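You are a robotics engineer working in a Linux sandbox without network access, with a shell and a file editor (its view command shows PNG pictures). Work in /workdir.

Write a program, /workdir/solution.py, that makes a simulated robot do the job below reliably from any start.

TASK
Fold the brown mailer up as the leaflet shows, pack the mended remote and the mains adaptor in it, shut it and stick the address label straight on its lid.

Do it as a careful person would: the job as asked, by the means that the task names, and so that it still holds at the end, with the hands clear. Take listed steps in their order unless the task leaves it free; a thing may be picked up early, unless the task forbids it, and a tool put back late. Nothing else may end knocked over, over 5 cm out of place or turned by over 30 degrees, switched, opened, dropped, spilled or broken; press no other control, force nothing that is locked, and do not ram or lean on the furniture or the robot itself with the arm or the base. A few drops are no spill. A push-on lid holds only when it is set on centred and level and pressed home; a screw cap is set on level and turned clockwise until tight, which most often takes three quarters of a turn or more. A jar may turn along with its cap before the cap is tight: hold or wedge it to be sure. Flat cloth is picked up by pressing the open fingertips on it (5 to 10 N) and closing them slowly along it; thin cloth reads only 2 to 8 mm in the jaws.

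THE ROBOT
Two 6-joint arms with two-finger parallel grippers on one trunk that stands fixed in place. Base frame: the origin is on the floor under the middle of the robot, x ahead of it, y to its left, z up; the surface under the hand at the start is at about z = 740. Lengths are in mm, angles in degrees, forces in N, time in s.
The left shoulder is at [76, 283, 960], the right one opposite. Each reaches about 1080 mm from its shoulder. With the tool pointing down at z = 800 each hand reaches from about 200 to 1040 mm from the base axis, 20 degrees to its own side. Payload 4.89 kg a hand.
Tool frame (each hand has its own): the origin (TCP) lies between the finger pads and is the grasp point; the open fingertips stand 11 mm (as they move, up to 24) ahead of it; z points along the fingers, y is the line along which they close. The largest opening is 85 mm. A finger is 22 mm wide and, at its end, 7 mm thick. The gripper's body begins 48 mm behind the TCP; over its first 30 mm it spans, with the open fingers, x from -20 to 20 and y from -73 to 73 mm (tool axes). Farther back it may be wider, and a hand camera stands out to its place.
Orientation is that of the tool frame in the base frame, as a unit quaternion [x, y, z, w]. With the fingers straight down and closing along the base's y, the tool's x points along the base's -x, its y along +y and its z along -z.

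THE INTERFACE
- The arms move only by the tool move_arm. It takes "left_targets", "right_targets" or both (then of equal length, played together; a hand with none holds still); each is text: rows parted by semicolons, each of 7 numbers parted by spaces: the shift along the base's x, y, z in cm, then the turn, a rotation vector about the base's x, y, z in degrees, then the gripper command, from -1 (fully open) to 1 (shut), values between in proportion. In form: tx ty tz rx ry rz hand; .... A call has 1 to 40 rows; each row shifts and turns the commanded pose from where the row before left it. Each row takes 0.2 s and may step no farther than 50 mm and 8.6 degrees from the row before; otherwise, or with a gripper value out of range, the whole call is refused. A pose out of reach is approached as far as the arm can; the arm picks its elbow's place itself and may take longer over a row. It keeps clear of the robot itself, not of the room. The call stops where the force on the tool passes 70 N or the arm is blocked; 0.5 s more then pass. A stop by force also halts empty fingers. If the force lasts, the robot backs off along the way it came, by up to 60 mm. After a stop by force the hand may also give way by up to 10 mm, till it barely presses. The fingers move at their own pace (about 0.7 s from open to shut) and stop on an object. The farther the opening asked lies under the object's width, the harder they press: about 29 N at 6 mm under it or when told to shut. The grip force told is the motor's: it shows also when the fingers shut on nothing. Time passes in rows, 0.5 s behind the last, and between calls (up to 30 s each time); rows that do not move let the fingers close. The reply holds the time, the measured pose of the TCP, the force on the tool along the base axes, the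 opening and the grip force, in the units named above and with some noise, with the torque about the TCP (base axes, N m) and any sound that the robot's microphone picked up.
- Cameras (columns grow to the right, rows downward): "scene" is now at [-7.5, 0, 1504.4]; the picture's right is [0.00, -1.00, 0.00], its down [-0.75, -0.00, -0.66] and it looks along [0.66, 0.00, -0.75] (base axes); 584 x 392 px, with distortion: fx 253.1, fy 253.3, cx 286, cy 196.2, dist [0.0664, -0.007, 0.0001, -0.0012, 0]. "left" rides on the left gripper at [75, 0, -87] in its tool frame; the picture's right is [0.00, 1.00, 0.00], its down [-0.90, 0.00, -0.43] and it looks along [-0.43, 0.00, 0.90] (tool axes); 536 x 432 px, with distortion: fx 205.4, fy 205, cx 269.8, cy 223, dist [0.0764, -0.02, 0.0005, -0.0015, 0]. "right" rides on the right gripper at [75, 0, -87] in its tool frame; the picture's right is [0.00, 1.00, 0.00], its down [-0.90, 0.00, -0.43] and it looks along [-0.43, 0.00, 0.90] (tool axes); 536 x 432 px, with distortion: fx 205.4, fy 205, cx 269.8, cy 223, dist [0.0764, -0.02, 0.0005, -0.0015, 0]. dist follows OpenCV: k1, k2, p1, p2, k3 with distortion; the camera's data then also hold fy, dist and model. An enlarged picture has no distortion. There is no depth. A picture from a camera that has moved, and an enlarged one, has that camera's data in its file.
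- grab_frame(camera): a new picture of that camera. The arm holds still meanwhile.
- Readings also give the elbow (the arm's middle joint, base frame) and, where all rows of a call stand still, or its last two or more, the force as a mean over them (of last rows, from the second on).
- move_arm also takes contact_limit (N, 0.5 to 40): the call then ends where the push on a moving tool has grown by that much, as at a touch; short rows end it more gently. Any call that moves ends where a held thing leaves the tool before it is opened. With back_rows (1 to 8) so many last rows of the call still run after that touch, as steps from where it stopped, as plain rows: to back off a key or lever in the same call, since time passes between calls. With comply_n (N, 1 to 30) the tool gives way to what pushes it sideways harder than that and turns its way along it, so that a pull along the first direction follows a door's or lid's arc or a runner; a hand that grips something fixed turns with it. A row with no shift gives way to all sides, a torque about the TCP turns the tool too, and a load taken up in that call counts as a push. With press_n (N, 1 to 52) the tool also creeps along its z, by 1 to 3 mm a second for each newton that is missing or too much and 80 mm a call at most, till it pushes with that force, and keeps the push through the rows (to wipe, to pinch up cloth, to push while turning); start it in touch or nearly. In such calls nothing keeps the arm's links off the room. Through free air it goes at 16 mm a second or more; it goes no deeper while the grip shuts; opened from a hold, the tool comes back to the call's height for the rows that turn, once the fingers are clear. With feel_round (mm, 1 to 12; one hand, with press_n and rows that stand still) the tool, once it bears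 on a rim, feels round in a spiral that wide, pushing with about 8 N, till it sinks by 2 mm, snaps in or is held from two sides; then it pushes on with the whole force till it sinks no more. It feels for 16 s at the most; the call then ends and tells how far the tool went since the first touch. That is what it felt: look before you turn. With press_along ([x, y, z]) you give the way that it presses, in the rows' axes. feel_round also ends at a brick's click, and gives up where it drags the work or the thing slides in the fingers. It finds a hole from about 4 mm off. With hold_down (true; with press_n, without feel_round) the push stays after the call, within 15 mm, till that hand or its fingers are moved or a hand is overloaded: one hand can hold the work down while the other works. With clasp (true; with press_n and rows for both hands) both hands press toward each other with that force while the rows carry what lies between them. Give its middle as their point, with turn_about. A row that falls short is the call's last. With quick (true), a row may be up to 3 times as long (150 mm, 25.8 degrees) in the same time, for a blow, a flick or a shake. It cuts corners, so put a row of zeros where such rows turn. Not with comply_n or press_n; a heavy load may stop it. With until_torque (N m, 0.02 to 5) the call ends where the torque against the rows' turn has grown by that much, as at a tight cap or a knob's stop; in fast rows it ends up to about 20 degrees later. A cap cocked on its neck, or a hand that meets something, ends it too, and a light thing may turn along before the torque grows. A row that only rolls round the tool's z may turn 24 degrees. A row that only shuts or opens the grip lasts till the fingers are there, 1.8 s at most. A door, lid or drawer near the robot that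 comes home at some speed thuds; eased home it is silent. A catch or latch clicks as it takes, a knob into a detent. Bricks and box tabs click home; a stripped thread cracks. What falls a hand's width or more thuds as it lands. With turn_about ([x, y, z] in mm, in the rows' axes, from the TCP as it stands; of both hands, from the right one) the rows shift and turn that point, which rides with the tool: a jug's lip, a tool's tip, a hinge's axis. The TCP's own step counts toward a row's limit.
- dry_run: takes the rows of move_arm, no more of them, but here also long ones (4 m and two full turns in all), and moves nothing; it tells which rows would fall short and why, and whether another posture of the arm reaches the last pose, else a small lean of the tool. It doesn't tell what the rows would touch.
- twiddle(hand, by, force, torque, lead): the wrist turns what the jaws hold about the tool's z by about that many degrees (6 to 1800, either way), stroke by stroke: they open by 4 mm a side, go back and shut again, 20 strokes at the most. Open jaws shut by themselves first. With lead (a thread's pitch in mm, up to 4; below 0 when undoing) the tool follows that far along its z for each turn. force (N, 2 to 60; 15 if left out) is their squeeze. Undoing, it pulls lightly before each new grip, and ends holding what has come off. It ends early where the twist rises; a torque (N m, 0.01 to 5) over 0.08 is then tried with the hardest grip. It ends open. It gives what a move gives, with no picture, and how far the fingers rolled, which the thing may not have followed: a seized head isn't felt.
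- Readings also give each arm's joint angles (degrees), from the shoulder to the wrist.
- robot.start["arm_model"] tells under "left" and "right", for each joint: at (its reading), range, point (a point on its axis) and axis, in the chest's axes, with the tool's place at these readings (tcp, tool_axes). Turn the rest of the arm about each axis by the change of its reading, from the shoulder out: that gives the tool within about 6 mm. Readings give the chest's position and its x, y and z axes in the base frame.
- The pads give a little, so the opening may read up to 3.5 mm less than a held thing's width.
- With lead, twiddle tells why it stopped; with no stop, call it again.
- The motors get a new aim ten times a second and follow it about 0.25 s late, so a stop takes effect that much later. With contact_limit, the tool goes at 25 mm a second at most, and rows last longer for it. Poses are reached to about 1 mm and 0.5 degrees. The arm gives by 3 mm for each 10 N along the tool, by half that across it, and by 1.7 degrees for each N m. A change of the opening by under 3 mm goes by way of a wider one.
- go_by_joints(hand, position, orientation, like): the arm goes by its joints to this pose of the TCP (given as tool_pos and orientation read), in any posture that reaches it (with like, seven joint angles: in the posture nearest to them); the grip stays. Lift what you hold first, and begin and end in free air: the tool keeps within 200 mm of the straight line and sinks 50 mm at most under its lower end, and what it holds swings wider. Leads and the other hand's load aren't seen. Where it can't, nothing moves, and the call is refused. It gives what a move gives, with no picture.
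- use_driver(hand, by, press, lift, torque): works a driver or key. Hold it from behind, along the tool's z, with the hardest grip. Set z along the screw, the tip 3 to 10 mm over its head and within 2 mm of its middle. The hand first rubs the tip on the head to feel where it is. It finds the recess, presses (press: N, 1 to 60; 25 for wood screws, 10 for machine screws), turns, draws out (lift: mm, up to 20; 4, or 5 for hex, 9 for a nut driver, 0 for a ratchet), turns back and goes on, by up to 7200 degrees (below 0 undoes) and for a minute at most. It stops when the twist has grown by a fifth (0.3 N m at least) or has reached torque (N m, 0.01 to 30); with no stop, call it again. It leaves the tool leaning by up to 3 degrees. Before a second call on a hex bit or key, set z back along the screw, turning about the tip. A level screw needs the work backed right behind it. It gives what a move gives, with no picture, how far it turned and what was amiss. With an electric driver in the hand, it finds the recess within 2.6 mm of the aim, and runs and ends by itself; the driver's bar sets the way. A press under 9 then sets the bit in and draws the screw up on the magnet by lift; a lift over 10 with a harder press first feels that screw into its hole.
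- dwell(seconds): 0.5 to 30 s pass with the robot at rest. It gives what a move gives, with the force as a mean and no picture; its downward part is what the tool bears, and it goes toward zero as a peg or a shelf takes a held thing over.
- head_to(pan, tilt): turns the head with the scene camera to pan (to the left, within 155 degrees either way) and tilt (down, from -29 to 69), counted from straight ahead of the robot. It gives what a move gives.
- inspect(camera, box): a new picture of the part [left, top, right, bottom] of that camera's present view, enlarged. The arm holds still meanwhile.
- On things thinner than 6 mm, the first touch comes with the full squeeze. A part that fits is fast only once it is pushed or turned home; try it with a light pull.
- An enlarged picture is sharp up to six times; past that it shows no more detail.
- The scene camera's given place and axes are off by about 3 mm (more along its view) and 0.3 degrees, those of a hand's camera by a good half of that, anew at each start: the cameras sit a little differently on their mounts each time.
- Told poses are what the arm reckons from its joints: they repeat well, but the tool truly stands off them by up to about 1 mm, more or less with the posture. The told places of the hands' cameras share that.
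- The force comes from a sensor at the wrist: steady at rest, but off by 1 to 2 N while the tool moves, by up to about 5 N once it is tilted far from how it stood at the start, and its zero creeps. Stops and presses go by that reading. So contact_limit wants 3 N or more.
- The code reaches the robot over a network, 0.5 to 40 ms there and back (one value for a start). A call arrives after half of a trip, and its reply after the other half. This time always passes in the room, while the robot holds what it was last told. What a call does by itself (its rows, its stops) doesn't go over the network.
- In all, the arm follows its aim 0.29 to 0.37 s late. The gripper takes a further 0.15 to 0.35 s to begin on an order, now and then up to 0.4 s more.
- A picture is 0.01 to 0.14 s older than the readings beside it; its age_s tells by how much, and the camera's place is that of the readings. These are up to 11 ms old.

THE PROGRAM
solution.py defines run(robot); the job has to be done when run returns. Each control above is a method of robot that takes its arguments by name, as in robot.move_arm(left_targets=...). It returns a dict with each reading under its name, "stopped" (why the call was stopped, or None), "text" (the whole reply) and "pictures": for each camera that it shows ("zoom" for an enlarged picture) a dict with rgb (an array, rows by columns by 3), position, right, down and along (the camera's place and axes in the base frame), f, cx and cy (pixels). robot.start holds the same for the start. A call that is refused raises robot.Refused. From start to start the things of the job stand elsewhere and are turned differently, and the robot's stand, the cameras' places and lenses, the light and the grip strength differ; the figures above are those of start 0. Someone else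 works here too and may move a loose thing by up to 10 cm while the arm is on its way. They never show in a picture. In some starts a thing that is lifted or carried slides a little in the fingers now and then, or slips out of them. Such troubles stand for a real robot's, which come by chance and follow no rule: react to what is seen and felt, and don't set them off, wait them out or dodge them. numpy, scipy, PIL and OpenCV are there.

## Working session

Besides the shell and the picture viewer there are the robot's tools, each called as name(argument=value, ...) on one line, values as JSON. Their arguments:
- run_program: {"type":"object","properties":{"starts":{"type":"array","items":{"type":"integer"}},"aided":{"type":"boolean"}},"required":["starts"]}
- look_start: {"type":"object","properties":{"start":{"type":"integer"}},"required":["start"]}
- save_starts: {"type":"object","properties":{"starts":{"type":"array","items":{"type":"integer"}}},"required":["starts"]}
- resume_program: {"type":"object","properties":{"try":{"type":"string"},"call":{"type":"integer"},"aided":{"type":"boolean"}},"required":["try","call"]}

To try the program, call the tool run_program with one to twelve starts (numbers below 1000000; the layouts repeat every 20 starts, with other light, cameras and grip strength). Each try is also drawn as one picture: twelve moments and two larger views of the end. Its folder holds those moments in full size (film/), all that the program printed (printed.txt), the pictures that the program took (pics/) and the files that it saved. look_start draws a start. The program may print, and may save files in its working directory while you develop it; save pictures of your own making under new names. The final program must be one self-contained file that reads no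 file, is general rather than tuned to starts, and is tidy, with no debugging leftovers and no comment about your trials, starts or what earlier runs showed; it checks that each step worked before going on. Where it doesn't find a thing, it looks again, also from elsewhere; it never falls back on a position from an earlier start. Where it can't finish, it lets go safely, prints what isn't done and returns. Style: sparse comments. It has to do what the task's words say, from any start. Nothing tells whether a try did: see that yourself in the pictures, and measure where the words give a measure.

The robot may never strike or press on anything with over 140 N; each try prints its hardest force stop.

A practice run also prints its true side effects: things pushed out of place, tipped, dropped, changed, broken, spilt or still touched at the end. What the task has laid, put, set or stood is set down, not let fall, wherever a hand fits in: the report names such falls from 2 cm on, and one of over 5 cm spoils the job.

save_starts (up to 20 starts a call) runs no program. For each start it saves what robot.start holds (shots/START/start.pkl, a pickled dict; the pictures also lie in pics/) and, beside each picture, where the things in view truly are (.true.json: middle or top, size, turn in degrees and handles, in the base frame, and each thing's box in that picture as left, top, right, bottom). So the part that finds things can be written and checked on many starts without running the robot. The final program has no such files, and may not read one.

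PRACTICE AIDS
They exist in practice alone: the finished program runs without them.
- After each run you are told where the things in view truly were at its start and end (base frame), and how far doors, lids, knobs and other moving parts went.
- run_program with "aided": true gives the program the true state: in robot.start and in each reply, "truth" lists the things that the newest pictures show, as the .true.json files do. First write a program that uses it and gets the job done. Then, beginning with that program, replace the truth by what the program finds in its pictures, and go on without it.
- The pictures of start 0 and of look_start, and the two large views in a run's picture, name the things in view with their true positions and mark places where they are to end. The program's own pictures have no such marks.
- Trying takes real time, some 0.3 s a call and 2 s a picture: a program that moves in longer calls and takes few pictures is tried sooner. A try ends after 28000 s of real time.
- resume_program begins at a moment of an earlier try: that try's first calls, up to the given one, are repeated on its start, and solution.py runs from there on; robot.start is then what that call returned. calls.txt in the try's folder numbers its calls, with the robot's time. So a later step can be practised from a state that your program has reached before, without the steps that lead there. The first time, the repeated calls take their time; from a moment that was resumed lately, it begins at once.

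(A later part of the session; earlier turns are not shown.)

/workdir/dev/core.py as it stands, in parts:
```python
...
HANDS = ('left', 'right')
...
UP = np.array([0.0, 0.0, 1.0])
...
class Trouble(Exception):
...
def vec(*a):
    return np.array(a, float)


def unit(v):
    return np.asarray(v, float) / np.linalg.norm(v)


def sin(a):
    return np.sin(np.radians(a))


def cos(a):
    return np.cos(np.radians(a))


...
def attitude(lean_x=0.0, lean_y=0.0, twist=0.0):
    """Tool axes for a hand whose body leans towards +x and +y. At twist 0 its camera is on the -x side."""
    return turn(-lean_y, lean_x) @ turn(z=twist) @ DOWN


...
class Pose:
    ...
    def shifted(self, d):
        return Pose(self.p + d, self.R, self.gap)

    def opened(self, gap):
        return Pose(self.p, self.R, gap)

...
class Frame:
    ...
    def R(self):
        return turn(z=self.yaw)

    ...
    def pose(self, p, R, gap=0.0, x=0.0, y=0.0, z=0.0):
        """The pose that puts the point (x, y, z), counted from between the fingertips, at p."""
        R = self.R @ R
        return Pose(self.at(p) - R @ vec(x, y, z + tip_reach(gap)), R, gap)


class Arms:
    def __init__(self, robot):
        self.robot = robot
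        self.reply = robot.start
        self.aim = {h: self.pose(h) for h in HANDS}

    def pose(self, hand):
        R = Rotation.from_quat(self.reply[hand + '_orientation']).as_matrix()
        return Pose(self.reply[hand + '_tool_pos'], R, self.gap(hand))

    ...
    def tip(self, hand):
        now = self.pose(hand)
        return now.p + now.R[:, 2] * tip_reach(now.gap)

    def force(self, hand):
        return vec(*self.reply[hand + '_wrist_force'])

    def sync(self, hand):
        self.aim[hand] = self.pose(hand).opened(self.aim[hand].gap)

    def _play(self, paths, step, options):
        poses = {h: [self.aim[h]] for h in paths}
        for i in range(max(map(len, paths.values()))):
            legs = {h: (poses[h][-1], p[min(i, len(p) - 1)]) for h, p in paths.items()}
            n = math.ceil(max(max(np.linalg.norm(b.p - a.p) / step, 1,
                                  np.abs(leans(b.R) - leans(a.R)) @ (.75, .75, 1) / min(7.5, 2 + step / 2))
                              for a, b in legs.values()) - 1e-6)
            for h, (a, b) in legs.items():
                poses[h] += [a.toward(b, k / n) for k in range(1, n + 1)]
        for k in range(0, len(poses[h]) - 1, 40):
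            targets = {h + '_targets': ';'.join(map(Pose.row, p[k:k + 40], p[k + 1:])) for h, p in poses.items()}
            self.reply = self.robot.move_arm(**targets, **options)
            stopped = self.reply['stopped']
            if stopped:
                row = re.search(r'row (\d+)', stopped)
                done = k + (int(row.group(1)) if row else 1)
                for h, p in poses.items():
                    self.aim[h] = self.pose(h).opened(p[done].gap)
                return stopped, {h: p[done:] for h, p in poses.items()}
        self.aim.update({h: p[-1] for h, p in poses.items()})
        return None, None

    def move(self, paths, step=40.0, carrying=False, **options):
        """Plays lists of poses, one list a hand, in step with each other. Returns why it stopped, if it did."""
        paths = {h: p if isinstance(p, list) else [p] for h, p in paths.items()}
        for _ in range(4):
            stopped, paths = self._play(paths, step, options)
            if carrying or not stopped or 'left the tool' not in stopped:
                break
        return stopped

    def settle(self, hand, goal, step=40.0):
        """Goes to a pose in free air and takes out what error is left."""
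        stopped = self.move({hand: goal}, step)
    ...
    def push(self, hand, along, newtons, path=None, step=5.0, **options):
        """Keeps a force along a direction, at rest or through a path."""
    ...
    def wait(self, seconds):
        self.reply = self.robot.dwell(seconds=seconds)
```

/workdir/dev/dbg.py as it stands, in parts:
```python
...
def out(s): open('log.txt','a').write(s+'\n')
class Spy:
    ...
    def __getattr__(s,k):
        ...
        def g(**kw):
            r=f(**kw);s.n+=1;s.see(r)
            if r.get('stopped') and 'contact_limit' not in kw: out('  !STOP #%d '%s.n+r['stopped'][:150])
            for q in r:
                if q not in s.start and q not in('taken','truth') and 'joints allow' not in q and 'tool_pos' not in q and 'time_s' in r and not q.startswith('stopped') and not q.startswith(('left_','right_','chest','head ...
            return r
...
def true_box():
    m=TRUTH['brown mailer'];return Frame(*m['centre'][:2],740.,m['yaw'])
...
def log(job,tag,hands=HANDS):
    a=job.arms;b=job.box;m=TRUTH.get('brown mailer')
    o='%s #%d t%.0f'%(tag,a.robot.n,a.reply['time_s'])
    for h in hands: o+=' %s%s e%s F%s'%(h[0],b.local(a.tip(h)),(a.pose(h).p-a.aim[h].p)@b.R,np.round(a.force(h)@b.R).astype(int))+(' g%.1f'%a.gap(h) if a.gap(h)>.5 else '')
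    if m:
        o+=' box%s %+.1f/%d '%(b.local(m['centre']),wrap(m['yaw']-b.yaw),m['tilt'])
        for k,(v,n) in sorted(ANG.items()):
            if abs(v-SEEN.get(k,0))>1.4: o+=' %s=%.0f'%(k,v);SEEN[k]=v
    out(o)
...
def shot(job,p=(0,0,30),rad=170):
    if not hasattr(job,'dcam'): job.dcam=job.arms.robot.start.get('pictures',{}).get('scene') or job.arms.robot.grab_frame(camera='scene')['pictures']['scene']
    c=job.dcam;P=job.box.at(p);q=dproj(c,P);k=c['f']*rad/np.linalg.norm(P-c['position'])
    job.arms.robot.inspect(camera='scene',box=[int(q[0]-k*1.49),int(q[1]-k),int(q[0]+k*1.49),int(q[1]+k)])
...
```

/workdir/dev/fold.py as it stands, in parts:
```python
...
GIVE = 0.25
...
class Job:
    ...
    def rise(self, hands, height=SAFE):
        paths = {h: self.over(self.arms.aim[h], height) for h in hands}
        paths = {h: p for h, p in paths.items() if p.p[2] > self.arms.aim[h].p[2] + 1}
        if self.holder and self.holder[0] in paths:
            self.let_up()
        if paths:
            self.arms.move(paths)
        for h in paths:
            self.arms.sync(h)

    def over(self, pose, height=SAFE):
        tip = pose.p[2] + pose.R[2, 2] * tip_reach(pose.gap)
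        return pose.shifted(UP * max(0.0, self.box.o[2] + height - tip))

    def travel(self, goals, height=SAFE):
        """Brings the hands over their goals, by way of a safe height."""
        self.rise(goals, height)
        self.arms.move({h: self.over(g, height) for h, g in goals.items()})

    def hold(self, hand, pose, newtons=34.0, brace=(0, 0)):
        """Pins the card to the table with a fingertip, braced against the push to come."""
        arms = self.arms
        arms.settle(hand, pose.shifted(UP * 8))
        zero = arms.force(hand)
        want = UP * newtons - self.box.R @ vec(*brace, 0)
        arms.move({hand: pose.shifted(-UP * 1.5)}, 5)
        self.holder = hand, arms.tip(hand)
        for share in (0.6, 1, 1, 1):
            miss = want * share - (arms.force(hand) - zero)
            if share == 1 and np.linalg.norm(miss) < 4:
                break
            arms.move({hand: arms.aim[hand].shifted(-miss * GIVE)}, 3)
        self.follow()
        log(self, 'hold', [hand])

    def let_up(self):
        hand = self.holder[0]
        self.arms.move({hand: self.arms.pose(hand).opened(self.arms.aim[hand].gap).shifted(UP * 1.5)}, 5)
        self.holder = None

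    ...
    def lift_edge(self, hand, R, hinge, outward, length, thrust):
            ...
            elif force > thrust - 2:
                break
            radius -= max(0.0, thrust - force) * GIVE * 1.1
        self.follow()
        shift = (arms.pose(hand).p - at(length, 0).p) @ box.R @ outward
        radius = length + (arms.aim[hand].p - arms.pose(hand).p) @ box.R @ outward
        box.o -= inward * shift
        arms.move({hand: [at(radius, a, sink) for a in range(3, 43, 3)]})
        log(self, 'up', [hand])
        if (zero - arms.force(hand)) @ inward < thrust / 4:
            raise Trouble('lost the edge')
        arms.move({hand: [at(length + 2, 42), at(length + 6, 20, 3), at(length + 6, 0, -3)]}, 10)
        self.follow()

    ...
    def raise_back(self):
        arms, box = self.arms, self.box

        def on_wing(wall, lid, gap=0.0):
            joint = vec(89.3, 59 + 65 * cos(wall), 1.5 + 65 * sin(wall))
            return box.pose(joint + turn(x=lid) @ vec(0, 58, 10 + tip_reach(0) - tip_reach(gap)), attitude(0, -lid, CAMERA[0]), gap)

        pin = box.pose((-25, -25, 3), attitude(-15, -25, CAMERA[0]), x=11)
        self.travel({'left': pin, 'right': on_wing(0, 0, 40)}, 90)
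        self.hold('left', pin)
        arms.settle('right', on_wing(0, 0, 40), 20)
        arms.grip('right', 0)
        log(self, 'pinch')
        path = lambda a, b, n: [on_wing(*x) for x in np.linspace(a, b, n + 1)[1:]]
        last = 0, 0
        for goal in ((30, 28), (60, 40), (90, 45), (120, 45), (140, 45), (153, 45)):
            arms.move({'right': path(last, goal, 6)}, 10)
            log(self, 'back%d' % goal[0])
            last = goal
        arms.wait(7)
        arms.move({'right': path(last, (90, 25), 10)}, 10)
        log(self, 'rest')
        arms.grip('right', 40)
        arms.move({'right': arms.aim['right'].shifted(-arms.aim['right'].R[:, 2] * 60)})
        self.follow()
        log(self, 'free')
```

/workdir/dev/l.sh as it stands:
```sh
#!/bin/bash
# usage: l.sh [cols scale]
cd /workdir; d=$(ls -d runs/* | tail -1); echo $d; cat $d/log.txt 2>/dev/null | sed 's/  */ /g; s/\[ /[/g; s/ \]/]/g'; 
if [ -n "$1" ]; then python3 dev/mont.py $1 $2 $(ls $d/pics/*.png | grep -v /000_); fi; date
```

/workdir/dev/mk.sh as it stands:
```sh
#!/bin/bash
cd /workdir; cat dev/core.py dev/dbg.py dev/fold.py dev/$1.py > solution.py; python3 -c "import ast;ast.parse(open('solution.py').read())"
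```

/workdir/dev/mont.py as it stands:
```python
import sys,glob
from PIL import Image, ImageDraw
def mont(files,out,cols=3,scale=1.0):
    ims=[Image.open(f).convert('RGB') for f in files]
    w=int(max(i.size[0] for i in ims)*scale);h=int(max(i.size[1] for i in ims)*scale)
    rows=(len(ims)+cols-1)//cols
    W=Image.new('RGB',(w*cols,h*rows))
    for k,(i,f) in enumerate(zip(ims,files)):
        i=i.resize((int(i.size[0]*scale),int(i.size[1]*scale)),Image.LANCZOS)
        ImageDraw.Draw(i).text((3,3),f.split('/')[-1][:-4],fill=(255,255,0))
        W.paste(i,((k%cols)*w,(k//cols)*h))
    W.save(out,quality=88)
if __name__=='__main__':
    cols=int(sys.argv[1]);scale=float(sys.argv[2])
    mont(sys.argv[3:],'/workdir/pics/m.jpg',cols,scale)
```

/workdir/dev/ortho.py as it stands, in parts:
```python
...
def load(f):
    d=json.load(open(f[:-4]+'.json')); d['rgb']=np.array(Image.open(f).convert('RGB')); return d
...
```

```bash
cd /workdir; cat > dev/e8.py <<'EOF'
def run(robot):
    job=Job(Spy(robot));a=job.arms;job.box=b=true_box()
    pin = b.pose((25, 192, 3), attitude(20, 0, 180), x=11)
    job.travel({'left': b.pose((-164, 192, 0), attitude(2,0,0)), 'right': pin}, 90)
    job.hold('right', pin, 26, (-4, 0));log(job,'h')
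    a.wait(1);log(job,'dwell')
    a.move({'left':a.aim['left'].shifted(-UP*10),'right':a.aim['right']});log(job,'both')
    a.move({'left':a.aim['left'].shifted(-UP*10)});log(job,'one')
    a.move({'right':a.aim['right']});log(job,'again')
    a.push('right',-UP,26,hold_down=True);log(job,'hd')
    a.move({'left':a.aim['left'].shifted(-UP*10)});log(job,'one')
EOF
dev/mk.sh e8
```

```text
(no output)
```

resume_program(try="010_start0", call=5, aided=true)

```text
start 0: the program ran to its end; ended at 26 s after 13 calls; force stops 0; side effects: px mailer lid is still touched; picture: runs/020_start0/film.png
truly, at the start (base frame, mm): brown mailer middle [606.0, 53.0, 741.0], turned -104.0 degrees; mended remote middle [622.0, 327.0, 748.0], turned -84.0 degrees; brown mailer inside top [610.0, 52.0, 743.0], turned -104.0 degrees; mains adaptor middle [760.0, 282.0, 751.0], turned -24.0 degrees; address label middle [665.0, -315.0, 815.0], turned -101.0 degrees; brown mailer right inner wall middle [556.0, -146.0, 741.0], turned to 0.0 degrees (shut 90.0, open 0.0); brown mailer right wall top middle [565.0, -111.0, 741.0], turned to 0.0 degrees (shut 90.0, open 0.0); brown mailer right outer wall middle [573.0, -77.0, 741.0], turned to -0.0 degrees (shut 90.0, open 0.0); brown mailer right back ear middle [663.0, -89.0, 741.0], turned to 0.0 degrees (shut 90.0, open 0.0); label feeder middle [701.0, -322.0, 777.0], turned -101.0 degrees; brown mailer right front ear middle [488.0, -45.0, 741.0], turned to -0.0 degrees (shut 90.0, open 0.0); brown mailer right lid wing middle [755.0, -101.0, 741.0], turned to 0.0 degrees (shut 90.0, open 0.0); brown mailer left front ear middle [548.0, 195.0, 741.0], turned to -0.0 degrees (shut 90.0, open 0.0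); brown mailer left inner wall middle [655.0, 252.0, 741.0], turned to 0.0 degrees (shut 90.0, open 0.0); brown mailer back wall middle [695.0, 31.0, 741.0], turned to -0.0 degrees (shut 90.0, open 0.0); brown mailer left wall top middle [647.0, 217.0, 741.0], turned to 0.0 degrees (shut 90.0, open 0.0)
truly, at the end (base frame, mm): brown mailer middle [584.0, 42.0, 742.0], turned -101.0 degrees; mended remote middle [622.0, 327.0, 748.0], turned -84.0 degrees; brown mailer inside top [588.0, 41.0, 743.0], turned -101.0 degrees; mains adaptor middle [760.0, 282.0, 751.0], turned -24.0 degrees; address label middle [665.0, -315.0, 815.0], turned -101.0 degrees; brown mailer lid middle [762.0, 8.0, 741.0], turned to 0.0 degrees (shut 90.0, open 0.0); brown mailer tuck flap middle [847.0, -9.0, 741.0], turned to 0.1 degrees (shut 90.0, open 0.0); brown mailer right lid wing middle [741.0, -104.0, 742.0], turned to 0.2 degrees (shut 90.0, open 0.0); brown mailer left lid wing middle [784.0, 119.0, 741.0], turned to 0.0 degrees (shut 90.0, open 0.0); brown mailer back wall middle [674.0, 24.0, 741.0], turned to -0.0 degrees (shut 90.0, open 0.0); brown mailer left back ear middle [696.0, 146.0, 742.0], turned to 0.0 degrees (shut 90.0, open 0.0); brown mailer right back ear middle [649.0, -97.0, 742.0], turned to 0.2 degrees (shut 90.0, open 0.0); brown mailer left wall top middle [616.0, 208.0, 742.0], turned to 0.0 degrees (shut 90.0, open 0.0); brown mailer left outer wall middle [609.0, 173.0, 742.0], turned to 0.1 degrees (shut 90.0, open 0.0); brown mailer left inner wall middle [622.0, 243.0, 742.0], turned to 0.0 degrees (shut 90.0, open 0.0); brown mailer right outer wall middle [559.0, -89.0, 741.0], turned to 0.0 degrees (shut 90.0, open 0.0)
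truly, parts that move: brown mailer right inner wall turns from 90 (shut) to 0 (open) degrees: 0 at the start, 0 to 0 on the way, 0 at the end; brown mailer right wall top turns from 90 (shut) to 0 (open) degrees: 0 at the start, 0 to 0 on the way, 0 at the end; brown mailer right outer wall turns from 90 (shut) to 0 (open) degrees: -0 at the start, -0 to -0 on the way, 0 at the end; brown mailer right back ear turns from 90 (shut) to 0 (open) degrees: 0 at the start, 0 to 0.2 on the way, 0.2 at the end; brown mailer right front ear turns from 90 (shut) to 0 (open) degrees: -0 at the start, -0 to -0 on the way, 0 at the end; brown mailer right lid wing turns from 90 (shut) to 0 (open) degrees: 0 at the start, 0 to 0.2 on the way, 0.2 at the end; brown mailer left front ear turns from 90 (shut) to 0 (open) degrees: -0 at the start, -0 to -0 on the way, 0 at the end; brown mailer left inner wall turns from 90 (shut) to 0 (open) degrees: 0 at the start, 0 to 0 on the way, 0 at the end
```

```bash
cd /workdir; dev/l.sh
```

```text
runs/020_start0
hold #7 t19 r[14.3 191.9 6.5] e[0.7 1.9 12.9] F[5 -2 24] box[-0. -0. 2.] +0.0/0 
h #7 t19 l[-164.1 192.2 90.8] e[-0.1 0.1 0.8] F[0 0 0] r[14.3 191.9 6.5] e[0.7 1.9 12.9] F[5 -2 24] box[-0. -0. 2.] +0.0/0 
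dwell #8 t20 l[-164.1 192.2 90.7] e[-0.1 0.1 0.7] F[0 0 0] r[14.3 191.9 6.5] e[0.7 1.9 12.9] F[5 -2 24] box[-0. -0. 2.] +0.0/0 
both #9 t21 l[-164.9 191.4 80.6] e[-0.9 -0.7 0.6] F[0 0 0] r[14.3 191.9 6.5] e[0.7 1.9 12.9] F[5 -2 24] box[-0. -0. 2.] +0.0/0 
one #10 t22 l[-164.9 191.5 70.6] e[-0.9 -0.6 0.6] F[0 1 1] r[14.3 191.9 6.5] e[0.7 1.9 12.9] F[5 -2 25] box[-0. -0. 2.] +0.0/0 
again #11 t23 l[-164.8 191.6 70.8] e[-0.8 -0.5 0.8] F[0 1 0] r[14.3 191.9 6.5] e[0.7 1.9 12.9] F[4 -2 24] box[-0. -0. 2.] +0.0/0 
hd #12 t25 l[-164.8 191.6 70.8] e[-0.8 -0.5 0.8] F[0 1 1] r[14.3 191.9 6.5] e[1.3 -0. 7.3] F[4 -3 26] box[-0. -0. 2.] +0.0/0 
one #13 t26 l[-164.6 191.6 61.4] e[-0.6 -0.5 1.4] F[0 0 0] r[14.3 191.9 6.5] e[1.3 -0. 7.3] F[4 -2 26] box[-0. -0. 2.] +0.0/0 
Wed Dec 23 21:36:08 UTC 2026
```

```bash
cd /workdir; python3 - <<'EOF'
s=open('dev/fold.py').read()
s=s.replace("""        for share in (0.6, 1, 1, 1):
            miss = want * share - (arms.force(hand) - zero)
            if share == 1 and np.linalg.norm(miss) < 4:
                break
            arms.move({hand: arms.aim[hand].shifted(-miss * GIVE)}, 3)
""","""        for share in (0.7, 1):
            miss = want * share - (arms.force(hand) - zero)
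            arms.move({hand: arms.aim[hand].shifted(-miss * GIVE * (1, 1, 1.3))}, 3)
        arms.push(hand, -UP, newtons, [arms.aim[hand]] * 3, hold_down=True)
""")
s=s.replace("""        self.arms.move({hand: self.arms.pose(hand).opened(self.arms.aim[hand].gap).shifted(UP * 1.5)}, 5)
""","""        self.arms.move({hand: self.arms.aim[hand].shifted(UP * 22)}, 6)
        self.arms.sync(hand)
""")
s=s.replace("""        paths = {h: self.over(self.arms.aim[h], height) for h in hands}
        paths = {h: p for h, p in paths.items() if p.p[2] > self.arms.aim[h].p[2] + 1}
        if self.holder and self.holder[0] in paths:
            self.let_up()
""","""        if self.holder and self.holder[0] in hands:
            self.let_up()
        paths = {h: self.over(self.arms.aim[h], height) for h in hands}
        paths = {h: p for h, p in paths.items() if p.p[2] > self.arms.aim[h].p[2] + 1}
""")
s=s.replace("log(self, 'up', [hand])","log(self, 'up')")
open('dev/fold.py','w').write(s)
EOF
dev/mk.sh e7
```

```text
(no output)
```

resume_program(try="010_start0", call=5, aided=true)

```text
start 0: the program ran to its end; ended at 171 s after 87 calls; force stops 4, the hardest at 94 N; side effects: none; picture: runs/021_start0/film.png
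truly, at the start (base frame, mm): brown mailer middle [606.0, 53.0, 741.0], turned -104.0 degrees; mended remote middle [622.0, 327.0, 748.0], turned -84.0 degrees; brown mailer inside top [610.0, 52.0, 743.0], turned -104.0 degrees; mains adaptor middle [760.0, 282.0, 751.0], turned -24.0 degrees; address label middle [665.0, -315.0, 815.0], turned -101.0 degrees; brown mailer right inner wall middle [556.0, -146.0, 741.0], turned to 0.0 degrees (shut 90.0, open 0.0); brown mailer right wall top middle [565.0, -111.0, 741.0], turned to 0.0 degrees (shut 90.0, open 0.0); brown mailer right outer wall middle [573.0, -77.0, 741.0], turned to -0.0 degrees (shut 90.0, open 0.0); brown mailer right back ear middle [663.0, -89.0, 741.0], turned to 0.0 degrees (shut 90.0, open 0.0); label feeder middle [701.0, -322.0, 777.0], turned -101.0 degrees; brown mailer right front ear middle [488.0, -45.0, 741.0], turned to -0.0 degrees (shut 90.0, open 0.0); brown mailer right lid wing middle [755.0, -101.0, 741.0], turned to 0.0 degrees (shut 90.0, open 0.0); brown mailer left front ear middle [548.0, 195.0, 741.0], turned to -0.0 degrees (shut 90.0, open 0.0); brown mailer left inner wall middle [655.0, 252.0, 741.0], turned to 0.0 degrees (shut 90.0, open 0.0); brown mailer back wall middle [695.0, 31.0, 741.0], turned to -0.0 degrees (shut 90.0, open 0.0); brown mailer left wall top middle [647.0, 217.0, 741.0], turned to 0.0 degrees (shut 90.0, open 0.0)
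truly, at the end (base frame, mm): brown mailer middle [585.0, 39.0, 742.0], turned -102.0 degrees; mended remote middle [622.0, 327.0, 748.0], turned -84.0 degrees; brown mailer inside top [589.0, 38.0, 743.0], turned -102.0 degrees; mains adaptor middle [760.0, 282.0, 751.0], turned -24.0 degrees; address label middle [665.0, -315.0, 815.0], turned -101.0 degrees; brown mailer left lid wing middle [781.0, 89.0, 766.0], turned to 93.7 degrees (shut 90.0, open 0.0); brown mailer right lid wing middle [745.0, -88.0, 766.0], turned to 83.9 degrees (shut 90.0, open 0.0); brown mailer right back ear middle [649.0, -100.0, 742.0], turned to 0.2 degrees (shut 90.0, open 0.0); brown mailer back wall middle [675.0, 21.0, 742.0], turned to -0.0 degrees (shut 90.0, open 0.0); brown mailer tuck flap middle [814.0, -8.0, 770.0], turned to 99.6 degrees (shut 90.0, open 0.0); brown mailer lid middle [763.0, 3.0, 742.0], turned to 0.0 degrees (shut 90.0, open 0.0); brown mailer left back ear middle [698.0, 142.0, 742.0], turned to 0.2 degrees (shut 90.0, open 0.0); brown mailer right outer wall middle [558.0, -92.0, 742.0], turned to 0.0 degrees (shut 90.0, open 0.0); brown mailer right wall top middle [551.0, -127.0, 742.0], turned to 0.0 degrees (shut 90.0, open 0.0); brown mailer right inner wall middle [544.0, -162.0, 742.0], turned to -0.0 degrees (shut 90.0, open 0.0); brown mailer left outer wall middle [612.0, 170.0, 742.0], turned to 0.0 degrees (shut 90.0, open 0.0)
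truly, parts that move: brown mailer right inner wall turns from 90 (shut) to 0 (open) degrees: 0 at the start, 0 to 0 on the way, -0 at the end; brown mailer right wall top turns from 90 (shut) to 0 (open) degrees: 0 at the start, 0 to 0 on the way, 0 at the end; brown mailer right outer wall turns from 90 (shut) to 0 (open) degrees: -0 at the start, -0 to -0 on the way, 0 at the end; brown mailer right back ear turns from 90 (shut) to 0 (open) degrees: 0 at the start, 0 to 0.2 on the way, 0.2 at the end; brown mailer right front ear turns from 90 (shut) to 0 (open) degrees: -0 at the start, -0 to -0 on the way, 0 at the end; brown mailer right lid wing turns from 90 (shut) to 0 (open) degrees: 0 at the start, 0 to 159.7 on the way, 83.9 at the end; brown mailer left front ear turns from 90 (shut) to 0 (open) degrees: -0 at the start, -0 to -0 on the way, 0 at the end; brown mailer left inner wall turns from 90 (shut) to 0 (open) degrees: 0 at the start, 0 to 0 on the way, -0 at the end
```

```bash
cd /workdir; dev/l.sh 1 1
```

```text
runs/021_start0
hold #6 t18 r[14.3 191.9 6.4] e[1.2 -0.1 7.3] F[6 -6 26] box[0.1 -0.1 2.] +0.0/0 
table #9 t23 l[-163.9 193.4 -0.2] e[0. 0. 0.] F[0 0 2] box[0.1 -0.1 2.] +0.0/0 
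edge #11 t25 l[-156.8 192.1 0.1] e[-2.4 0.1 1.3] F[-5 2 3] box[0.1 -0.1 2.] +0.0/0 
edge #12 t26 l[-156.8 192.1 0.1] e[-3.9 0.1 1.3] F[-10 0 3] box[0.1 -0.1 2.] +0.0/0 
up #13 t29 l[-143.5 192.2 36.5] e[-2.8 0.2 2.4] F[-8 1 4] r[15.1 192. 6.5] e[1.4 0.1 7.4] F[6 -5 27] box[0.7 -0.1 2.] +0.0/0 LLidw=41
over #16 t36 l[-55.9 191.8 17.3] e[0.2 -0.2 -0.3] F[-1 0 1] box[0.5 -0.2 2.] +0.0/0 LLidw=160
free #18 t46 l[-108.8 191.5 43.2] e[-0.1 -0.4 0.2] F[-1 1 0] box[0.5 -0.3 2.] +0.0/0 LLidw=94
hold #26 t55 l[-14.6 191.9 5.9] e[-1.3 -0. 7.3] F[-4 -3 25] box[0.7 -1.3 2.] +0.0/0 
table #28 t58 r[163.3 192.6 0.9] e[0. 0. 0.] F[0 0 2] box[0.5 -0.3 2.] +0.0/0 
edge #30 t60 r[155.9 191.6 0.9] e[1.5 -0.4 1.] F[4 0 4] box[0.5 -0.3 2.] +0.0/0 
edge #31 t60 r[155.9 191.6 0.9] e[3.1 -0.4 1.] F[8 -1 5] box[0.5 -0.3 2.] +0.0/0 
edge #32 t61 r[155.9 191.7 0.9] e[3.9 -0.3 1.] F[8 -1 5] box[0.5 -0.3 2.] +0.0/0 
edge #33 t62 r[155.9 191.7 1.] e[4.6 -0.3 1.1] F[10 0 6] box[0.5 -0.3 2.] +0.0/0 
up #34 t66 l[-14.3 192.1 5.7] e[-1.4 0.3 7.2] F[-4 -2 25] r[144.4 191.8 36.1] e[4.1 -0.2 1.4] F[11 -2 6] box[0.9 -0.4 2.] +0.0/0 RLidw=40
over #38 t74 r[55.8 191.8 17.9] e[-0.3 -0.2 0.3] F[1 -1 1] box[0.2 -0.8 2.] +0.0/0 RLidw=160
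free #40 t84 r[108.6 191.2 43.3] e[-1. -0.3 0.3] F[0 0 0] box[1.2 -1.3 2.] +0.0/0 RLidw=94
hold #49 t97 r[0.7 145.6 3.3] e[1.8 -0. 9.4] F[5 -13 34] box[2.2 -1.3 2.] +0.0/0 
table #52 t102 l[3.4 316. 1.8] e[0. 0. 0.] F[-1 0 1] box[2.2 -1.3 2.] +0.0/0 
edge #54 t104 l[3.9 306.8 1.6] e[0.1 1.6 0.9] F[-1 10 0] box[2.2 -1.3 2.] +0.0/0 
edge #55 t105 l[3.9 306.7 1.7] e[0. 3.2 1.] F[-1 12 0] box[2.2 -1.3 2.] +0.0/0 
edge #56 t106 l[4.1 306.7 2.2] e[0.3 4.3 1.5] F[1 17 0] box[2.2 -1.3 2.] +0.0/0 
up #57 t109 l[4. 293.8 39.3] e[0.1 2.5 2.] F[1 11 2] r[0.7 146.9 3.4] e[1.8 0.2 9.4] F[4 -10 33] box[2.2 -0.3 2.] +0.0/0 T=40
over #61 t117 l[-0. 201.5 13.6] e[-0. 0.4 0.1] F[0 3 2] box[2.4 -0.3 2.] +0.0/0 T=168
free #63 t126 l[-0.2 254.6 47.2] e[-0.2 0.5 -0.5] F[-1 1 -1] box[2.5 -0.7 2.] +0.0/0 T=100
 !STOP #66 stopped in row 4 (right hand): the force on the tool passed its limit at 94 N (the readings are from after the stop) (hand on the other arm); the comm
 !#66 stops so far: 1, the hardest at 94 N
 !STOP #67 stopped in row 3 (left hand): the force on the tool passed its limit at 91 N (the readings are from after the stop) (hand on the other arm); the comma
 !#67 stops so far: 2, the hardest at 94 N
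 !STOP #68 stopped in row 12 (left hand): the force on the tool passed its limit at 75 N (the readings are from after the stop) (hand on the other arm); the comm
 !#68 stops so far: 3, the hardest at 94 N
 !#69 stops so far: 3, the hardest at 94 N
 !#70 stops so far: 3, the hardest at 94 N
 !#71 stops so far: 3, the hardest at 94 N
hold #71 t139 l[-27.3 112.8 38.1] e[-1.4 -1. 9.5] F[-3 9 6] box[3.3 -4.1 2.] +0.0/0 
 !STOP #72 stopped in row 6 (left hand): the force on the tool passed its limit at 80 N (the readings are from after the stop) (hand on the other arm); the comma
 !#72 stops so far: 4, the hardest at 94 N
 !#73 stops so far: 4, the hardest at 94 N
pinch #73 t142 l[-29.2 118.5 14.] e[-2.3 5.6 -14.1] F[-2 1 0] r[53. 111.6 26.] e[-2.5 -2.2 1.9] F[0 0 0] box[3.3 -4.1 2.] +0.0/0 
 !#74 stops so far: 4, the hardest at 94 N
back30 #74 t146 l[-29.3 118.4 13.9] e[-2.4 5.5 -14.2] F[-2 1 0] r[86.5 158.3 72.8] e[-2.8 -2.9 3.] F[0 0 -1] box[6.1 -2.6 2.] -1.0/0 RLidw=84
 !#75 stops so far: 4, the hardest at 94 N
back60 #75 t148 l[-29.3 118.4 13.9] e[-2.4 5.5 -14.2] F[-2 1 0] r[86.8 126.2 104.9] e[-2.4 -2.8 2.6] F[2 0 -1] box[6.1 -2.6 2.] -1.0/0 
 !#76 stops so far: 4, the hardest at 94 N
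back90 #76 t150 l[-29.3 118.5 13.9] e[-2.4 5.6 -14.2] F[-1 1 0] r[86. 89.4 116.9] e[-3.2 -3.1 2.8] F[3 0 -1] box[6.1 -2.6 2.] -1.0/0 
 !#77 stops so far: 4, the hardest at 94 N
back120 #77 t152 l[-29.2 118.5 13.9] e[-2.3 5.6 -14.2] F[-1 1 0] r[85.7 57.3 108.3] e[-3.5 -2.6 2.9] F[2 0 0] box[6.1 -2.6 2.] -1.0/0 
 !#78 stops so far: 4, the hardest at 94 N
back140 #78 t153 l[-29.3 118.4 14.] e[-2.4 5.5 -14.1] F[-1 1 0] r[85.8 40.4 92.9] e[-3.5 -2.2 2.1] F[2 0 -1] box[6.1 -2.6 2.] -1.0/0 
 !#79 stops so far: 4, the hardest at 94 N
back153 #79 t155 l[-29.3 118.4 14.] e[-2.4 5.5 -14.1] F[-1 1 0] r[86.1 32.1 81.6] e[-3.2 -2.4 3.] F[2 -1 -1] box[6.1 -2.6 2.] -1.0/0 
 !#80 stops so far: 4, the hardest at 94 N
 !#81 stops so far: 4, the hardest at 94 N
rest #81 t165 l[-29.3 118.4 14.] e[-2.4 5.5 -14.1] F[-1 1 0] r[86.8 104.2 102.6] e[-2.5 -2.7 2.8] F[1 0 -1] box[6.1 -2.6 2.] -1.0/0 
 !#82 stops so far: 4, the hardest at 94 N
 !#83 stops so far: 4, the hardest at 94 N
free #83 t168 l[-27.3 112.8 13.8] e[-2.4 5.6 -14.3] F[-1 1 -1] r[88.2 72.3 158.3] e[-3. -2.8 2.6] F[0 0 -1] g40.0 box[8.1 -8.2 2.] -1.0/0 
 !#84 stops so far: 4, the hardest at 94 N
 !#85 stops so far: 4, the hardest at 94 N
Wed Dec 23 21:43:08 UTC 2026
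```

```bash
cd /workdir; python3 - <<'EOF'
s=open('dev/core.py').read()
s=s.replace('''class Arms:
''','''HAND_BALLS = np.array([(0, 45, -60, 24), (0, -45, -60, 24), (0, 0, -70, 30), (0, 0, -112, 40), (0, 0, -150, 42),
                       (0, 0, -195, 44), (0, 0, -242, 48), (0, 0, -268, 44), (82, 0, -98, 25), (50, 0, -105, 22),
                       (-33, 0, -102, 25)], float)


def balls(hand, pose):
    """The hand and its arm as rows of x, y, z, radius; None where the pose is out of reach."""
    side = 1 if hand == 'right' else -1
    base = vec(60, -420 * side, 960)
    wrist = pose.p - 242 * pose.R[:, 2]
    span = np.linalg.norm((wrist - base)[:2])
    if span < 200:
        return None
    heading = math.atan2(*(wrist - base)[1::-1]) - side * math.asin(134 / span)
    ahead = vec(math.cos(heading), math.sin(heading), 0)
    across = side * np.cross(UP, ahead)
    link = side * unit(np.cross(pose.R[:, 2], across))
    knuckle = wrist - 100 * link
    x, z = (knuckle - base) @ ahead, (knuckle - base)[2]
    reach = math.hypot(x, z)
    if not 170 < reach < 808 or pose.R[:, 0] @ link > cos(12):
        return None
    rise = math.atan2(z, x) + math.acos((425 ** 2 + reach ** 2 - 392 ** 2) / (850 * reach))
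    elbow = base + 425 * (ahead * math.cos(rise) + UP * math.sin(rise))
    fingers = [(0, k * (pose.gap / 2 + y), z, r) for k in (-1, 1) for y, z, r in ((3, 9, 14), (12, -20, 20))]
    local = np.vstack([fingers, HAND_BALLS])
    joints = [(*(wrist - k * link), 46) for k in (50, 100, 125)] + [(*(knuckle - k * across), 50) for k in (60, 127)]
    fore = [(*p, 46) for p in np.linspace(knuckle - 127 * across, elbow + 7 * across, 8)]
    upper = [(*p, 62) for p in np.linspace(elbow + 138 * across, base + 138 * across, 6)]
    return np.vstack([np.column_stack([pose.p + local[:, :3] @ pose.R.T, local[:, 3]]), joints, fore, upper])


def spacing(a, b):
    return (np.linalg.norm(a[:, None, :3] - b[None, :, :3], axis=2) - a[:, None, 3] - b[None, :, 3]).min()


class Arms:
''')
s=s.replace('''    def _play(self, paths, step, options):
        poses =''','''    def _spread(self, paths, step):
        poses =''')
s=s.replace('''        for k in range(0, len(poses[h]) - 1, 40):
''','''        return poses

    def clearance(self, paths):
        """The least room between the arms along the paths; far below zero if a pose is out of reach."""
        poses = self._spread(paths, 25.0)
        least = np.inf
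        for i in range(1, max(map(len, poses.values()))):
            pair = [balls(h, poses[h][i] if h in poses else self.aim[h]) for h in HANDS]
            if pair[0] is None or pair[1] is None:
                return -999.0
            least = min(least, spacing(*pair))
        return least

    def _play(self, paths, step, options):
        poses = self._spread(paths, step)
        for k in range(0, max(map(len, poses.values())) - 1, 40):
''')
s=s.replace('''        for _ in range(4):
            stopped, paths = self._play(paths, step, options)
            if carrying or not stopped or 'left the tool' not in stopped:
                break
        return stopped
''','''        for _ in range(4):
            stopped, paths = self._play(paths, step, options)
            if carrying or not stopped or 'left the tool' not in stopped:
                break
        if stopped and 'passed its limit' in stopped:
            raise Trouble('a hand ran into something')
        return stopped
''')
open('dev/core.py','w').write(s)
s=open('dev/fold.py').read()
s=s.replace('''        self.arms.move({h: self.over(g, height) for h, g in goals.items()})
''','''        arms = self.arms
        goals = {h: self.over(g, height) for h, g in goals.items()}
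        routes = []
        for wide in (0, 70, 140, 210):
            aside = {h: vec(0, wide if h == 'left' else -wide, 0) for h in goals}
            routes.append({h: [arms.aim[h].shifted(aside[h]), g.shifted(aside[h]), g] if wide else [g] for h, g in goals.items()})
        enough = min(25.0, arms.clearance({h: [arms.aim[h]] for h in goals}) - 1, spacing(*(balls(h, goals.get(h, arms.aim[h])) for h in HANDS)) - 1)
        route = next((r for r in routes if arms.clearance(r) >= enough), None)
        out('   travel %s enough %.0f' % (routes.index(route) if route else None, enough))
        if route is None:
            raise Trouble('no way for the hands past each other')
        arms.move(route)
''')
open('dev/fold.py','w').write(s)
s=open('dev/dbg.py').read()
s=s.replace("not q.startswith('stopped')","not q.startswith('stop')")
s=s.replace("""    if m:
        o+=""","""    bl=[balls(h,a.pose(h)) for h in HANDS]
    if bl[0] is None or bl[1] is None: o+=' REACH?'
    elif spacing(*bl)<20: o+=' near%.0f'%spacing(*bl)
    if m:
        o+=""")
s=s.replace("""o+=' %s%s e%s F%s'%(h[0],b.local(a.tip(h)),(a.pose(h).p-a.aim[h].p)@b.R,np.round(a.force(h)@b.R).astype(int))""","""o+=' %s%s F%s'%(h[0],b.local(a.tip(h)),np.round(a.force(h)@b.R).astype(int))""")
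s=s.replace("""o+=' box%s %+.1f/%d '%(b.local(m['centre']),""","""o+=' box%s%+.0f/%d '%(b.local(m['centre'])[:2],""")
open('dev/dbg.py','w').write(s)
EOF
cat > dev/e7.py <<'EOF'
def run(robot):
    job=Job(Spy(robot));a=job.arms;job.box=b=true_box()
    for h in HANDS: a.aim[h].gap=0;out('%s %s'%(balls(h,a.pose(h))[-7],a.reply[h+'_elbow']))
    job.holder='right',a.tip('right')
    try:
        job.raise_back()
    except Trouble as e: out(str(e))
    job.rise(HANDS,200);shot(job,(0,60,30))
EOF
dev/mk.sh e7; grep -n "" runs/021_start0/calls.txt | sed -n 66,72p; python3 - <<'EOF'
import pickle
s=pickle.load(open('/workdir/shots/0/start.pkl','rb'))
print([k for k in s.keys()])
EOF
head -c 900 shots/0/pics/000_scene.true.json
```

```text
66:66 117.2 s move_arm
67:67 123.7 s dwell
68:68 126.5 s move_arm
69:69 127.9 s move_arm
70:70 129.9 s move_arm
71:71 131.2 s move_arm
72:72 132.3 s move_arm
['stopped', 'text', 'time_s', 'left_tool_pos', 'left_orientation', 'left_wrist_force', 'left_ft_torque', 'left_finger_gap', 'left_grip_force', 'left_joint angles', 'left_elbow', 'right_tool_pos', 'right_orientation', 'right_wrist_force', 'right_ft_torque', 'right_finger_gap', 'right_grip_force', 'right_joint angles', 'right_elbow', 'chest position', 'chest axes', 'head pan, tilt', 'pictures', 'arm_model']
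{"time_s": 0.0, "things": [{"name": "brown mailer", "centre": [606.0, 53.0, 741.0], "size": [201.0, 118.0, 3.0], "yaw": -104.0, "tilt": 0, "foot_top_z": [740.0, 743.0], "box": [241, 194, 299, 228]}, {"name": "mended remote", "centre": [622.0, 327.0, 748.0], "size": [42.0, 152.0, 16.0], "yaw": -84.0, "tilt": 0, "foot_top_z": [740.0, 756.0], "box": [191, 189, 207, 222]}, {"name": "brown mailer inside", "top": [610.0, 52.0, 743.0], "size": [157.0, 91.0], "yaw": -104.0}, {"name": "mains adaptor", "centre": [760.0, 282.0, 751.0], "size": [44.0, 84.0, 23.0], "yaw": -24.0, "tilt": 0, "foot_top_z": [740.0, 763.0], "box": [206, 172, 229, 187]}, {"name": "address label", "centre": [665.0, -315.0, 815.0], "size": [92.0, 92.0, 0.0], "yaw": -101.0, "tilt": 0, "foot_top_z": [814.0, 816.0], "box": [355, 176, 381, 196]}, {"name": "brown mailer right inner wall", "centre": [556.0, -146.0, 741.0], "handle
```

resume_program(try="021_start0", call=68, aided=true)

```text
start 0: the program ran to its end; ended at 171 s after 25 calls; force stops 0; side effects: none; picture: runs/022_start0/film.png
truly, at the start (base frame, mm): brown mailer middle [606.0, 53.0, 741.0], turned -104.0 degrees; mended remote middle [622.0, 327.0, 748.0], turned -84.0 degrees; brown mailer inside top [610.0, 52.0, 743.0], turned -104.0 degrees; mains adaptor middle [760.0, 282.0, 751.0], turned -24.0 degrees; address label middle [665.0, -315.0, 815.0], turned -101.0 degrees; brown mailer right inner wall middle [556.0, -146.0, 741.0], turned to 0.0 degrees (shut 90.0, open 0.0); brown mailer right wall top middle [565.0, -111.0, 741.0], turned to 0.0 degrees (shut 90.0, open 0.0); brown mailer right outer wall middle [573.0, -77.0, 741.0], turned to -0.0 degrees (shut 90.0, open 0.0); brown mailer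 right back ear middle [663.0, -89.0, 741.0], turned to 0.0 degrees (shut 90.0, open 0.0); label feeder middle [701.0, -322.0, 777.0], turned -101.0 degrees; brown mailer right front ear middle [488.0, -45.0, 741.0], turned to -0.0 degrees (shut 90.0, open 0.0); brown mailer right lid wing middle [755.0, -101.0, 741.0], turned to 0.0 degrees (shut 90.0, open 0.0); brown mailer left front ear middle [548.0, 195.0, 741.0], turned to -0.0 degrees (shut 90.0, open 0.0); brown mailer left inner wall middle [655.0, 252.0, 741.0], turned to 0.0 degrees (shut 90.0, open 0.0); brown mailer back wall middle [695.0, 31.0, 741.0], turned to -0.0 degrees (shut 90.0, open 0.0); brown mailer left wall top middle [647.0, 217.0, 741.0], turned to 0.0 degrees (shut 90.0, open 0.0)
truly, at the end (base frame, mm): brown mailer middle [585.0, 42.0, 741.0], turned -100.0 degrees; mended remote middle [622.0, 327.0, 748.0], turned -84.0 degrees; brown mailer inside top [589.0, 41.0, 743.0], turned -100.0 degrees; mains adaptor middle [760.0, 282.0, 751.0], turned -24.0 degrees; address label middle [665.0, -315.0, 815.0], turned -101.0 degrees; brown mailer right lid wing middle [694.0, -67.0, 845.0], turned to 90.5 degrees (shut 90.0, open 0.0); brown mailer tuck flap middle [742.0, 15.0, 893.0], turned to 87.7 degrees (shut 90.0, open 0.0); brown mailer lid middle [727.0, 17.0, 829.0], turned to 7.9 degrees (shut 90.0, open 0.0); brown mailer right back ear middle [645.0, -94.0, 763.0], turned to 0.2 degrees (shut 90.0, open 0.0); brown mailer left lid wing middle [724.0, 107.0, 845.0], turned to 93.8 degrees (shut 90.0, open 0.0); brown mailer back wall middle [667.0, 28.0, 763.0], turned to 42.3 degrees (shut 90.0, open 0.0); brown mailer front wall middle [495.0, 58.0, 742.0], turned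 to 0.3 degrees (shut 90.0, open 0.0); brown mailer right outer wall middle [562.0, -89.0, 742.0], turned to 0.0 degrees (shut 90.0, open 0.0); brown mailer right wall top middle [556.0, -125.0, 742.0], turned to -0.0 degrees (shut 90.0, open 0.0); brown mailer left outer wall middle [608.0, 174.0, 742.0], turned to 0.1 degrees (shut 90.0, open 0.0); brown mailer left back ear middle [687.0, 150.0, 763.0], turned to 0.2 degrees (shut 90.0, open 0.0)
truly, parts that move: brown mailer right inner wall turns from 90 (shut) to 0 (open) degrees: 0 at the start, 0 to 0 on the way, -0 at the end; brown mailer right wall top turns from 90 (shut) to 0 (open) degrees: 0 at the start, 0 to 0 on the way, -0 at the end; brown mailer right outer wall turns from 90 (shut) to 0 (open) degrees: -0 at the start, -0 to 0.1 on the way, 0 at the end; brown mailer right back ear turns from 90 (shut) to 0 (open) degrees: 0 at the start, 0 to 0.2 on the way, 0.2 at the end; brown mailer right front ear turns from 90 (shut) to 0 (open) degrees: -0 at the start, -0 to -0 on the way, 0 at the end; brown mailer right lid wing turns from 90 (shut) to 0 (open) degrees: 0 at the start, 0 to 159.7 on the way, 90.5 at the end; brown mailer left front ear turns from 90 (shut) to 0 (open) degrees: -0 at the start, -0 to -0 on the way, 0 at the end; brown mailer left inner wall turns from 90 (shut) to 0 (open) degrees: 0 at the start, 0 to 0 on the way, 0 at the end
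```

```bash
cd /workdir; dev/l.sh 1 1
```

```text
runs/022_start0
[420.2 326.7 1165.4 46.] [421.1, 327.0, 1164.1]
[371.8 -319.2 1230.7 46.] [372.0, -319.1, 1230.0]
 travel 1 enough -5
hold #8 t138 l[-26.1 -15.1 6.9] F[-3 -6 34] box[0.2 0.1]+0/0 LLidw=94 RLidw=94 T=100
pinch #11 t142 l[-26. -15.1 6.9] F[-3 -5 34] r[88.8 182. 11.2] F[0 0 1] g2.8 box[0.2 0.1]+0/0 RLidw=90
back30 #12 t145 l[-26.1 -14.9 6.9] F[-3 -4 34] r[89. 162.3 68.9] F[0 2 -5] g2.8 box[0.2 0.1]+0/0 bW=29
back60 #13 t147 l[-26.1 -15. 7.] F[-4 -2 33] r[89.1 131. 101.7] F[1 4 -4] g2.8 box[0.2 0.1]+0/0 Lid=-6 bW=53
back90 #14 t148 l[-26. -14.9 7.] F[-4 -2 34] r[89.4 95.9 118.2] F[2 6 4] g3.2 box[0.2 0.1]+0/0 Lid=-4 bW=70
back120 #15 t150 l[-26. -15. 7.] F[-4 -2 33] r[89.2 63.3 120.2] F[6 7 25] g3.2 box[0.2 0.1]+0/0 Lid=2 bW=82
back140 #16 t152 l[-25.9 -15. 7.] F[-3 -2 33] r[89.3 45.4 106.7] F[6 3 29] g3.2 box[0.2 0.1]+0/0 Lid=15 T=84
back153 #17 t154 l[-26.1 -15. 7.] F[-3 -1 33] r[89.3 37. 95.] F[10 1 28] g3.2 box[0.2 0.1]+0/0 Lid=19 T=88 bW=84
rest #19 t164 l[-26.3 -13.4 7.1] F[-3 0 33] r[86.8 103.8 94.7] F[-5 -8 -9] g3.2 box[-0.2 2.1]+1/0 Lid=9 bW=50
free #21 t168 l[-26.1 -15.1 6.9] F[-3 1 33] r[88.8 80.4 154.6] F[1 0 0] g40.0 box[0. 0.4]+1/0 bW=43
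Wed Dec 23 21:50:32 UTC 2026
```

```bash
cd /workdir; python3 - <<'EOF'
s=open('dev/fold.py').read()
s=s.replace("for goal in ((30, 28), (60, 40), (90, 45), (120, 45), (140, 45), (153, 45)):","for goal in ((0, 50), (0, 2), (55, 55), (40, 20), (45, 0), (60, 0), (90, 15), (120, 30), (140, 40), (153, 45)):")
s=s.replace("log(self, 'back%d' % goal[0])","log(self, 'back%s' % (goal,), ['right']); out('   M %s' % (vec(*arms.reply['right_ft_torque']) @ box.R * 10))")
s=s.replace("vec(0, 58, 10 +","vec(0, 62, 4 +")
open('dev/fold.py','w').write(s)
EOF
dev/mk.sh e7; sed -i "s/;out('%s %s'%(balls.*$//" dev/e7.py; dev/mk.sh e7
```

```text
(no output)
```

resume_program(try="021_start0", call=68, aided=true)

```text
start 0: the program ran to its end; ended at 182 s after 29 calls; force stops 0; side effects: none; picture: runs/023_start0/film.png
truly, at the start (base frame, mm): brown mailer middle [606.0, 53.0, 741.0], turned -104.0 degrees; mended remote middle [622.0, 327.0, 748.0], turned -84.0 degrees; brown mailer inside top [610.0, 52.0, 743.0], turned -104.0 degrees; mains adaptor middle [760.0, 282.0, 751.0], turned -24.0 degrees; address label middle [665.0, -315.0, 815.0], turned -101.0 degrees; brown mailer right inner wall middle [556.0, -146.0, 741.0], turned to 0.0 degrees (shut 90.0, open 0.0); brown mailer right wall top middle [565.0, -111.0, 741.0], turned to 0.0 degrees (shut 90.0, open 0.0); brown mailer right outer wall middle [573.0, -77.0, 741.0], turned to -0.0 degrees (shut 90.0, open 0.0); brown mailer right back ear middle [663.0, -89.0, 741.0], turned to 0.0 degrees (shut 90.0, open 0.0); label feeder middle [701.0, -322.0, 777.0], turned -101.0 degrees; brown mailer right front ear middle [488.0, -45.0, 741.0], turned to -0.0 degrees (shut 90.0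, open 0.0); brown mailer right lid wing middle [755.0, -101.0, 741.0], turned to 0.0 degrees (shut 90.0, open 0.0); brown mailer left front ear middle [548.0, 195.0, 741.0], turned to -0.0 degrees (shut 90.0, open 0.0); brown mailer left inner wall middle [655.0, 252.0, 741.0], turned to 0.0 degrees (shut 90.0, open 0.0); brown mailer back wall middle [695.0, 31.0, 741.0], turned to -0.0 degrees (shut 90.0, open 0.0); brown mailer left wall top middle [647.0, 217.0, 741.0], turned to 0.0 degrees (shut 90.0, open 0.0)
truly, at the end (base frame, mm): brown mailer middle [584.0, 42.0, 741.0], turned -101.0 degrees; mended remote middle [622.0, 327.0, 748.0], turned -84.0 degrees; brown mailer inside top [588.0, 41.0, 743.0], turned -101.0 degrees; mains adaptor middle [760.0, 282.0, 751.0], turned -24.0 degrees; address label middle [665.0, -315.0, 815.0], turned -101.0 degrees; brown mailer right lid wing middle [684.0, -68.0, 845.0], turned to 90.3 degrees (shut 90.0, open 0.0); brown mailer tuck flap middle [749.0, 10.0, 864.0], turned to 99.6 degrees (shut 90.0, open 0.0); brown mailer lid middle [708.0, 18.0, 822.0], turned to -62.9 degrees (shut 90.0, open 0.0); brown mailer right back ear middle [632.0, -92.0, 771.0], turned to -18.2 degrees (shut 90.0, open 0.0); brown mailer left lid wing middle [718.0, 106.0, 845.0], turned to 93.7 degrees (shut 90.0, open 0.0); brown mailer back wall middle [648.0, 30.0, 774.0], turned to 79.6 degrees (shut 90.0, open 0.0); brown mailer front wall middle [494.0, 59.0, 742.0], turned to 0.1 degrees (shut 90.0, open 0.0); brown mailer left back ear middle [679.0, 148.0, 771.0], turned to -18.2 degrees (shut 90.0, open 0.0); brown mailer right outer wall middle [559.0, -89.0, 742.0], turned to 0.0 degrees (shut 90.0, open 0.0);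 brown mailer left outer wall middle [609.0, 173.0, 742.0], turned to 0.0 degrees (shut 90.0, open 0.0); brown mailer right wall top middle [552.0, -124.0, 742.0], turned to -0.0 degrees (shut 90.0, open 0.0)
truly, parts that move: brown mailer right inner wall turns from 90 (shut) to 0 (open) degrees: 0 at the start, 0 to 0 on the way, 0 at the end; brown mailer right wall top turns from 90 (shut) to 0 (open) degrees: 0 at the start, 0 to 0 on the way, -0 at the end; brown mailer right outer wall turns from 90 (shut) to 0 (open) degrees: -0 at the start, -0 to -0 on the way, 0 at the end; brown mailer right back ear turns from 90 (shut) to 0 (open) degrees: 0 at the start, -37.7 to 0.2 on the way, -18.2 at the end; brown mailer right front ear turns from 90 (shut) to 0 (open) degrees: -0 at the start, -0 to -0 on the way, -0 at the end; brown mailer right lid wing turns from 90 (shut) to 0 (open) degrees: 0 at the start, 0 to 94.1 on the way, 90.3 at the end; brown mailer left front ear turns from 90 (shut) to 0 (open) degrees: -0 at the start, -0 to -0 on the way, 0 at the end; brown mailer left inner wall turns from 90 (shut) to 0 (open) degrees: 0 at the start, 0 to 0 on the way, 0 at the end
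```

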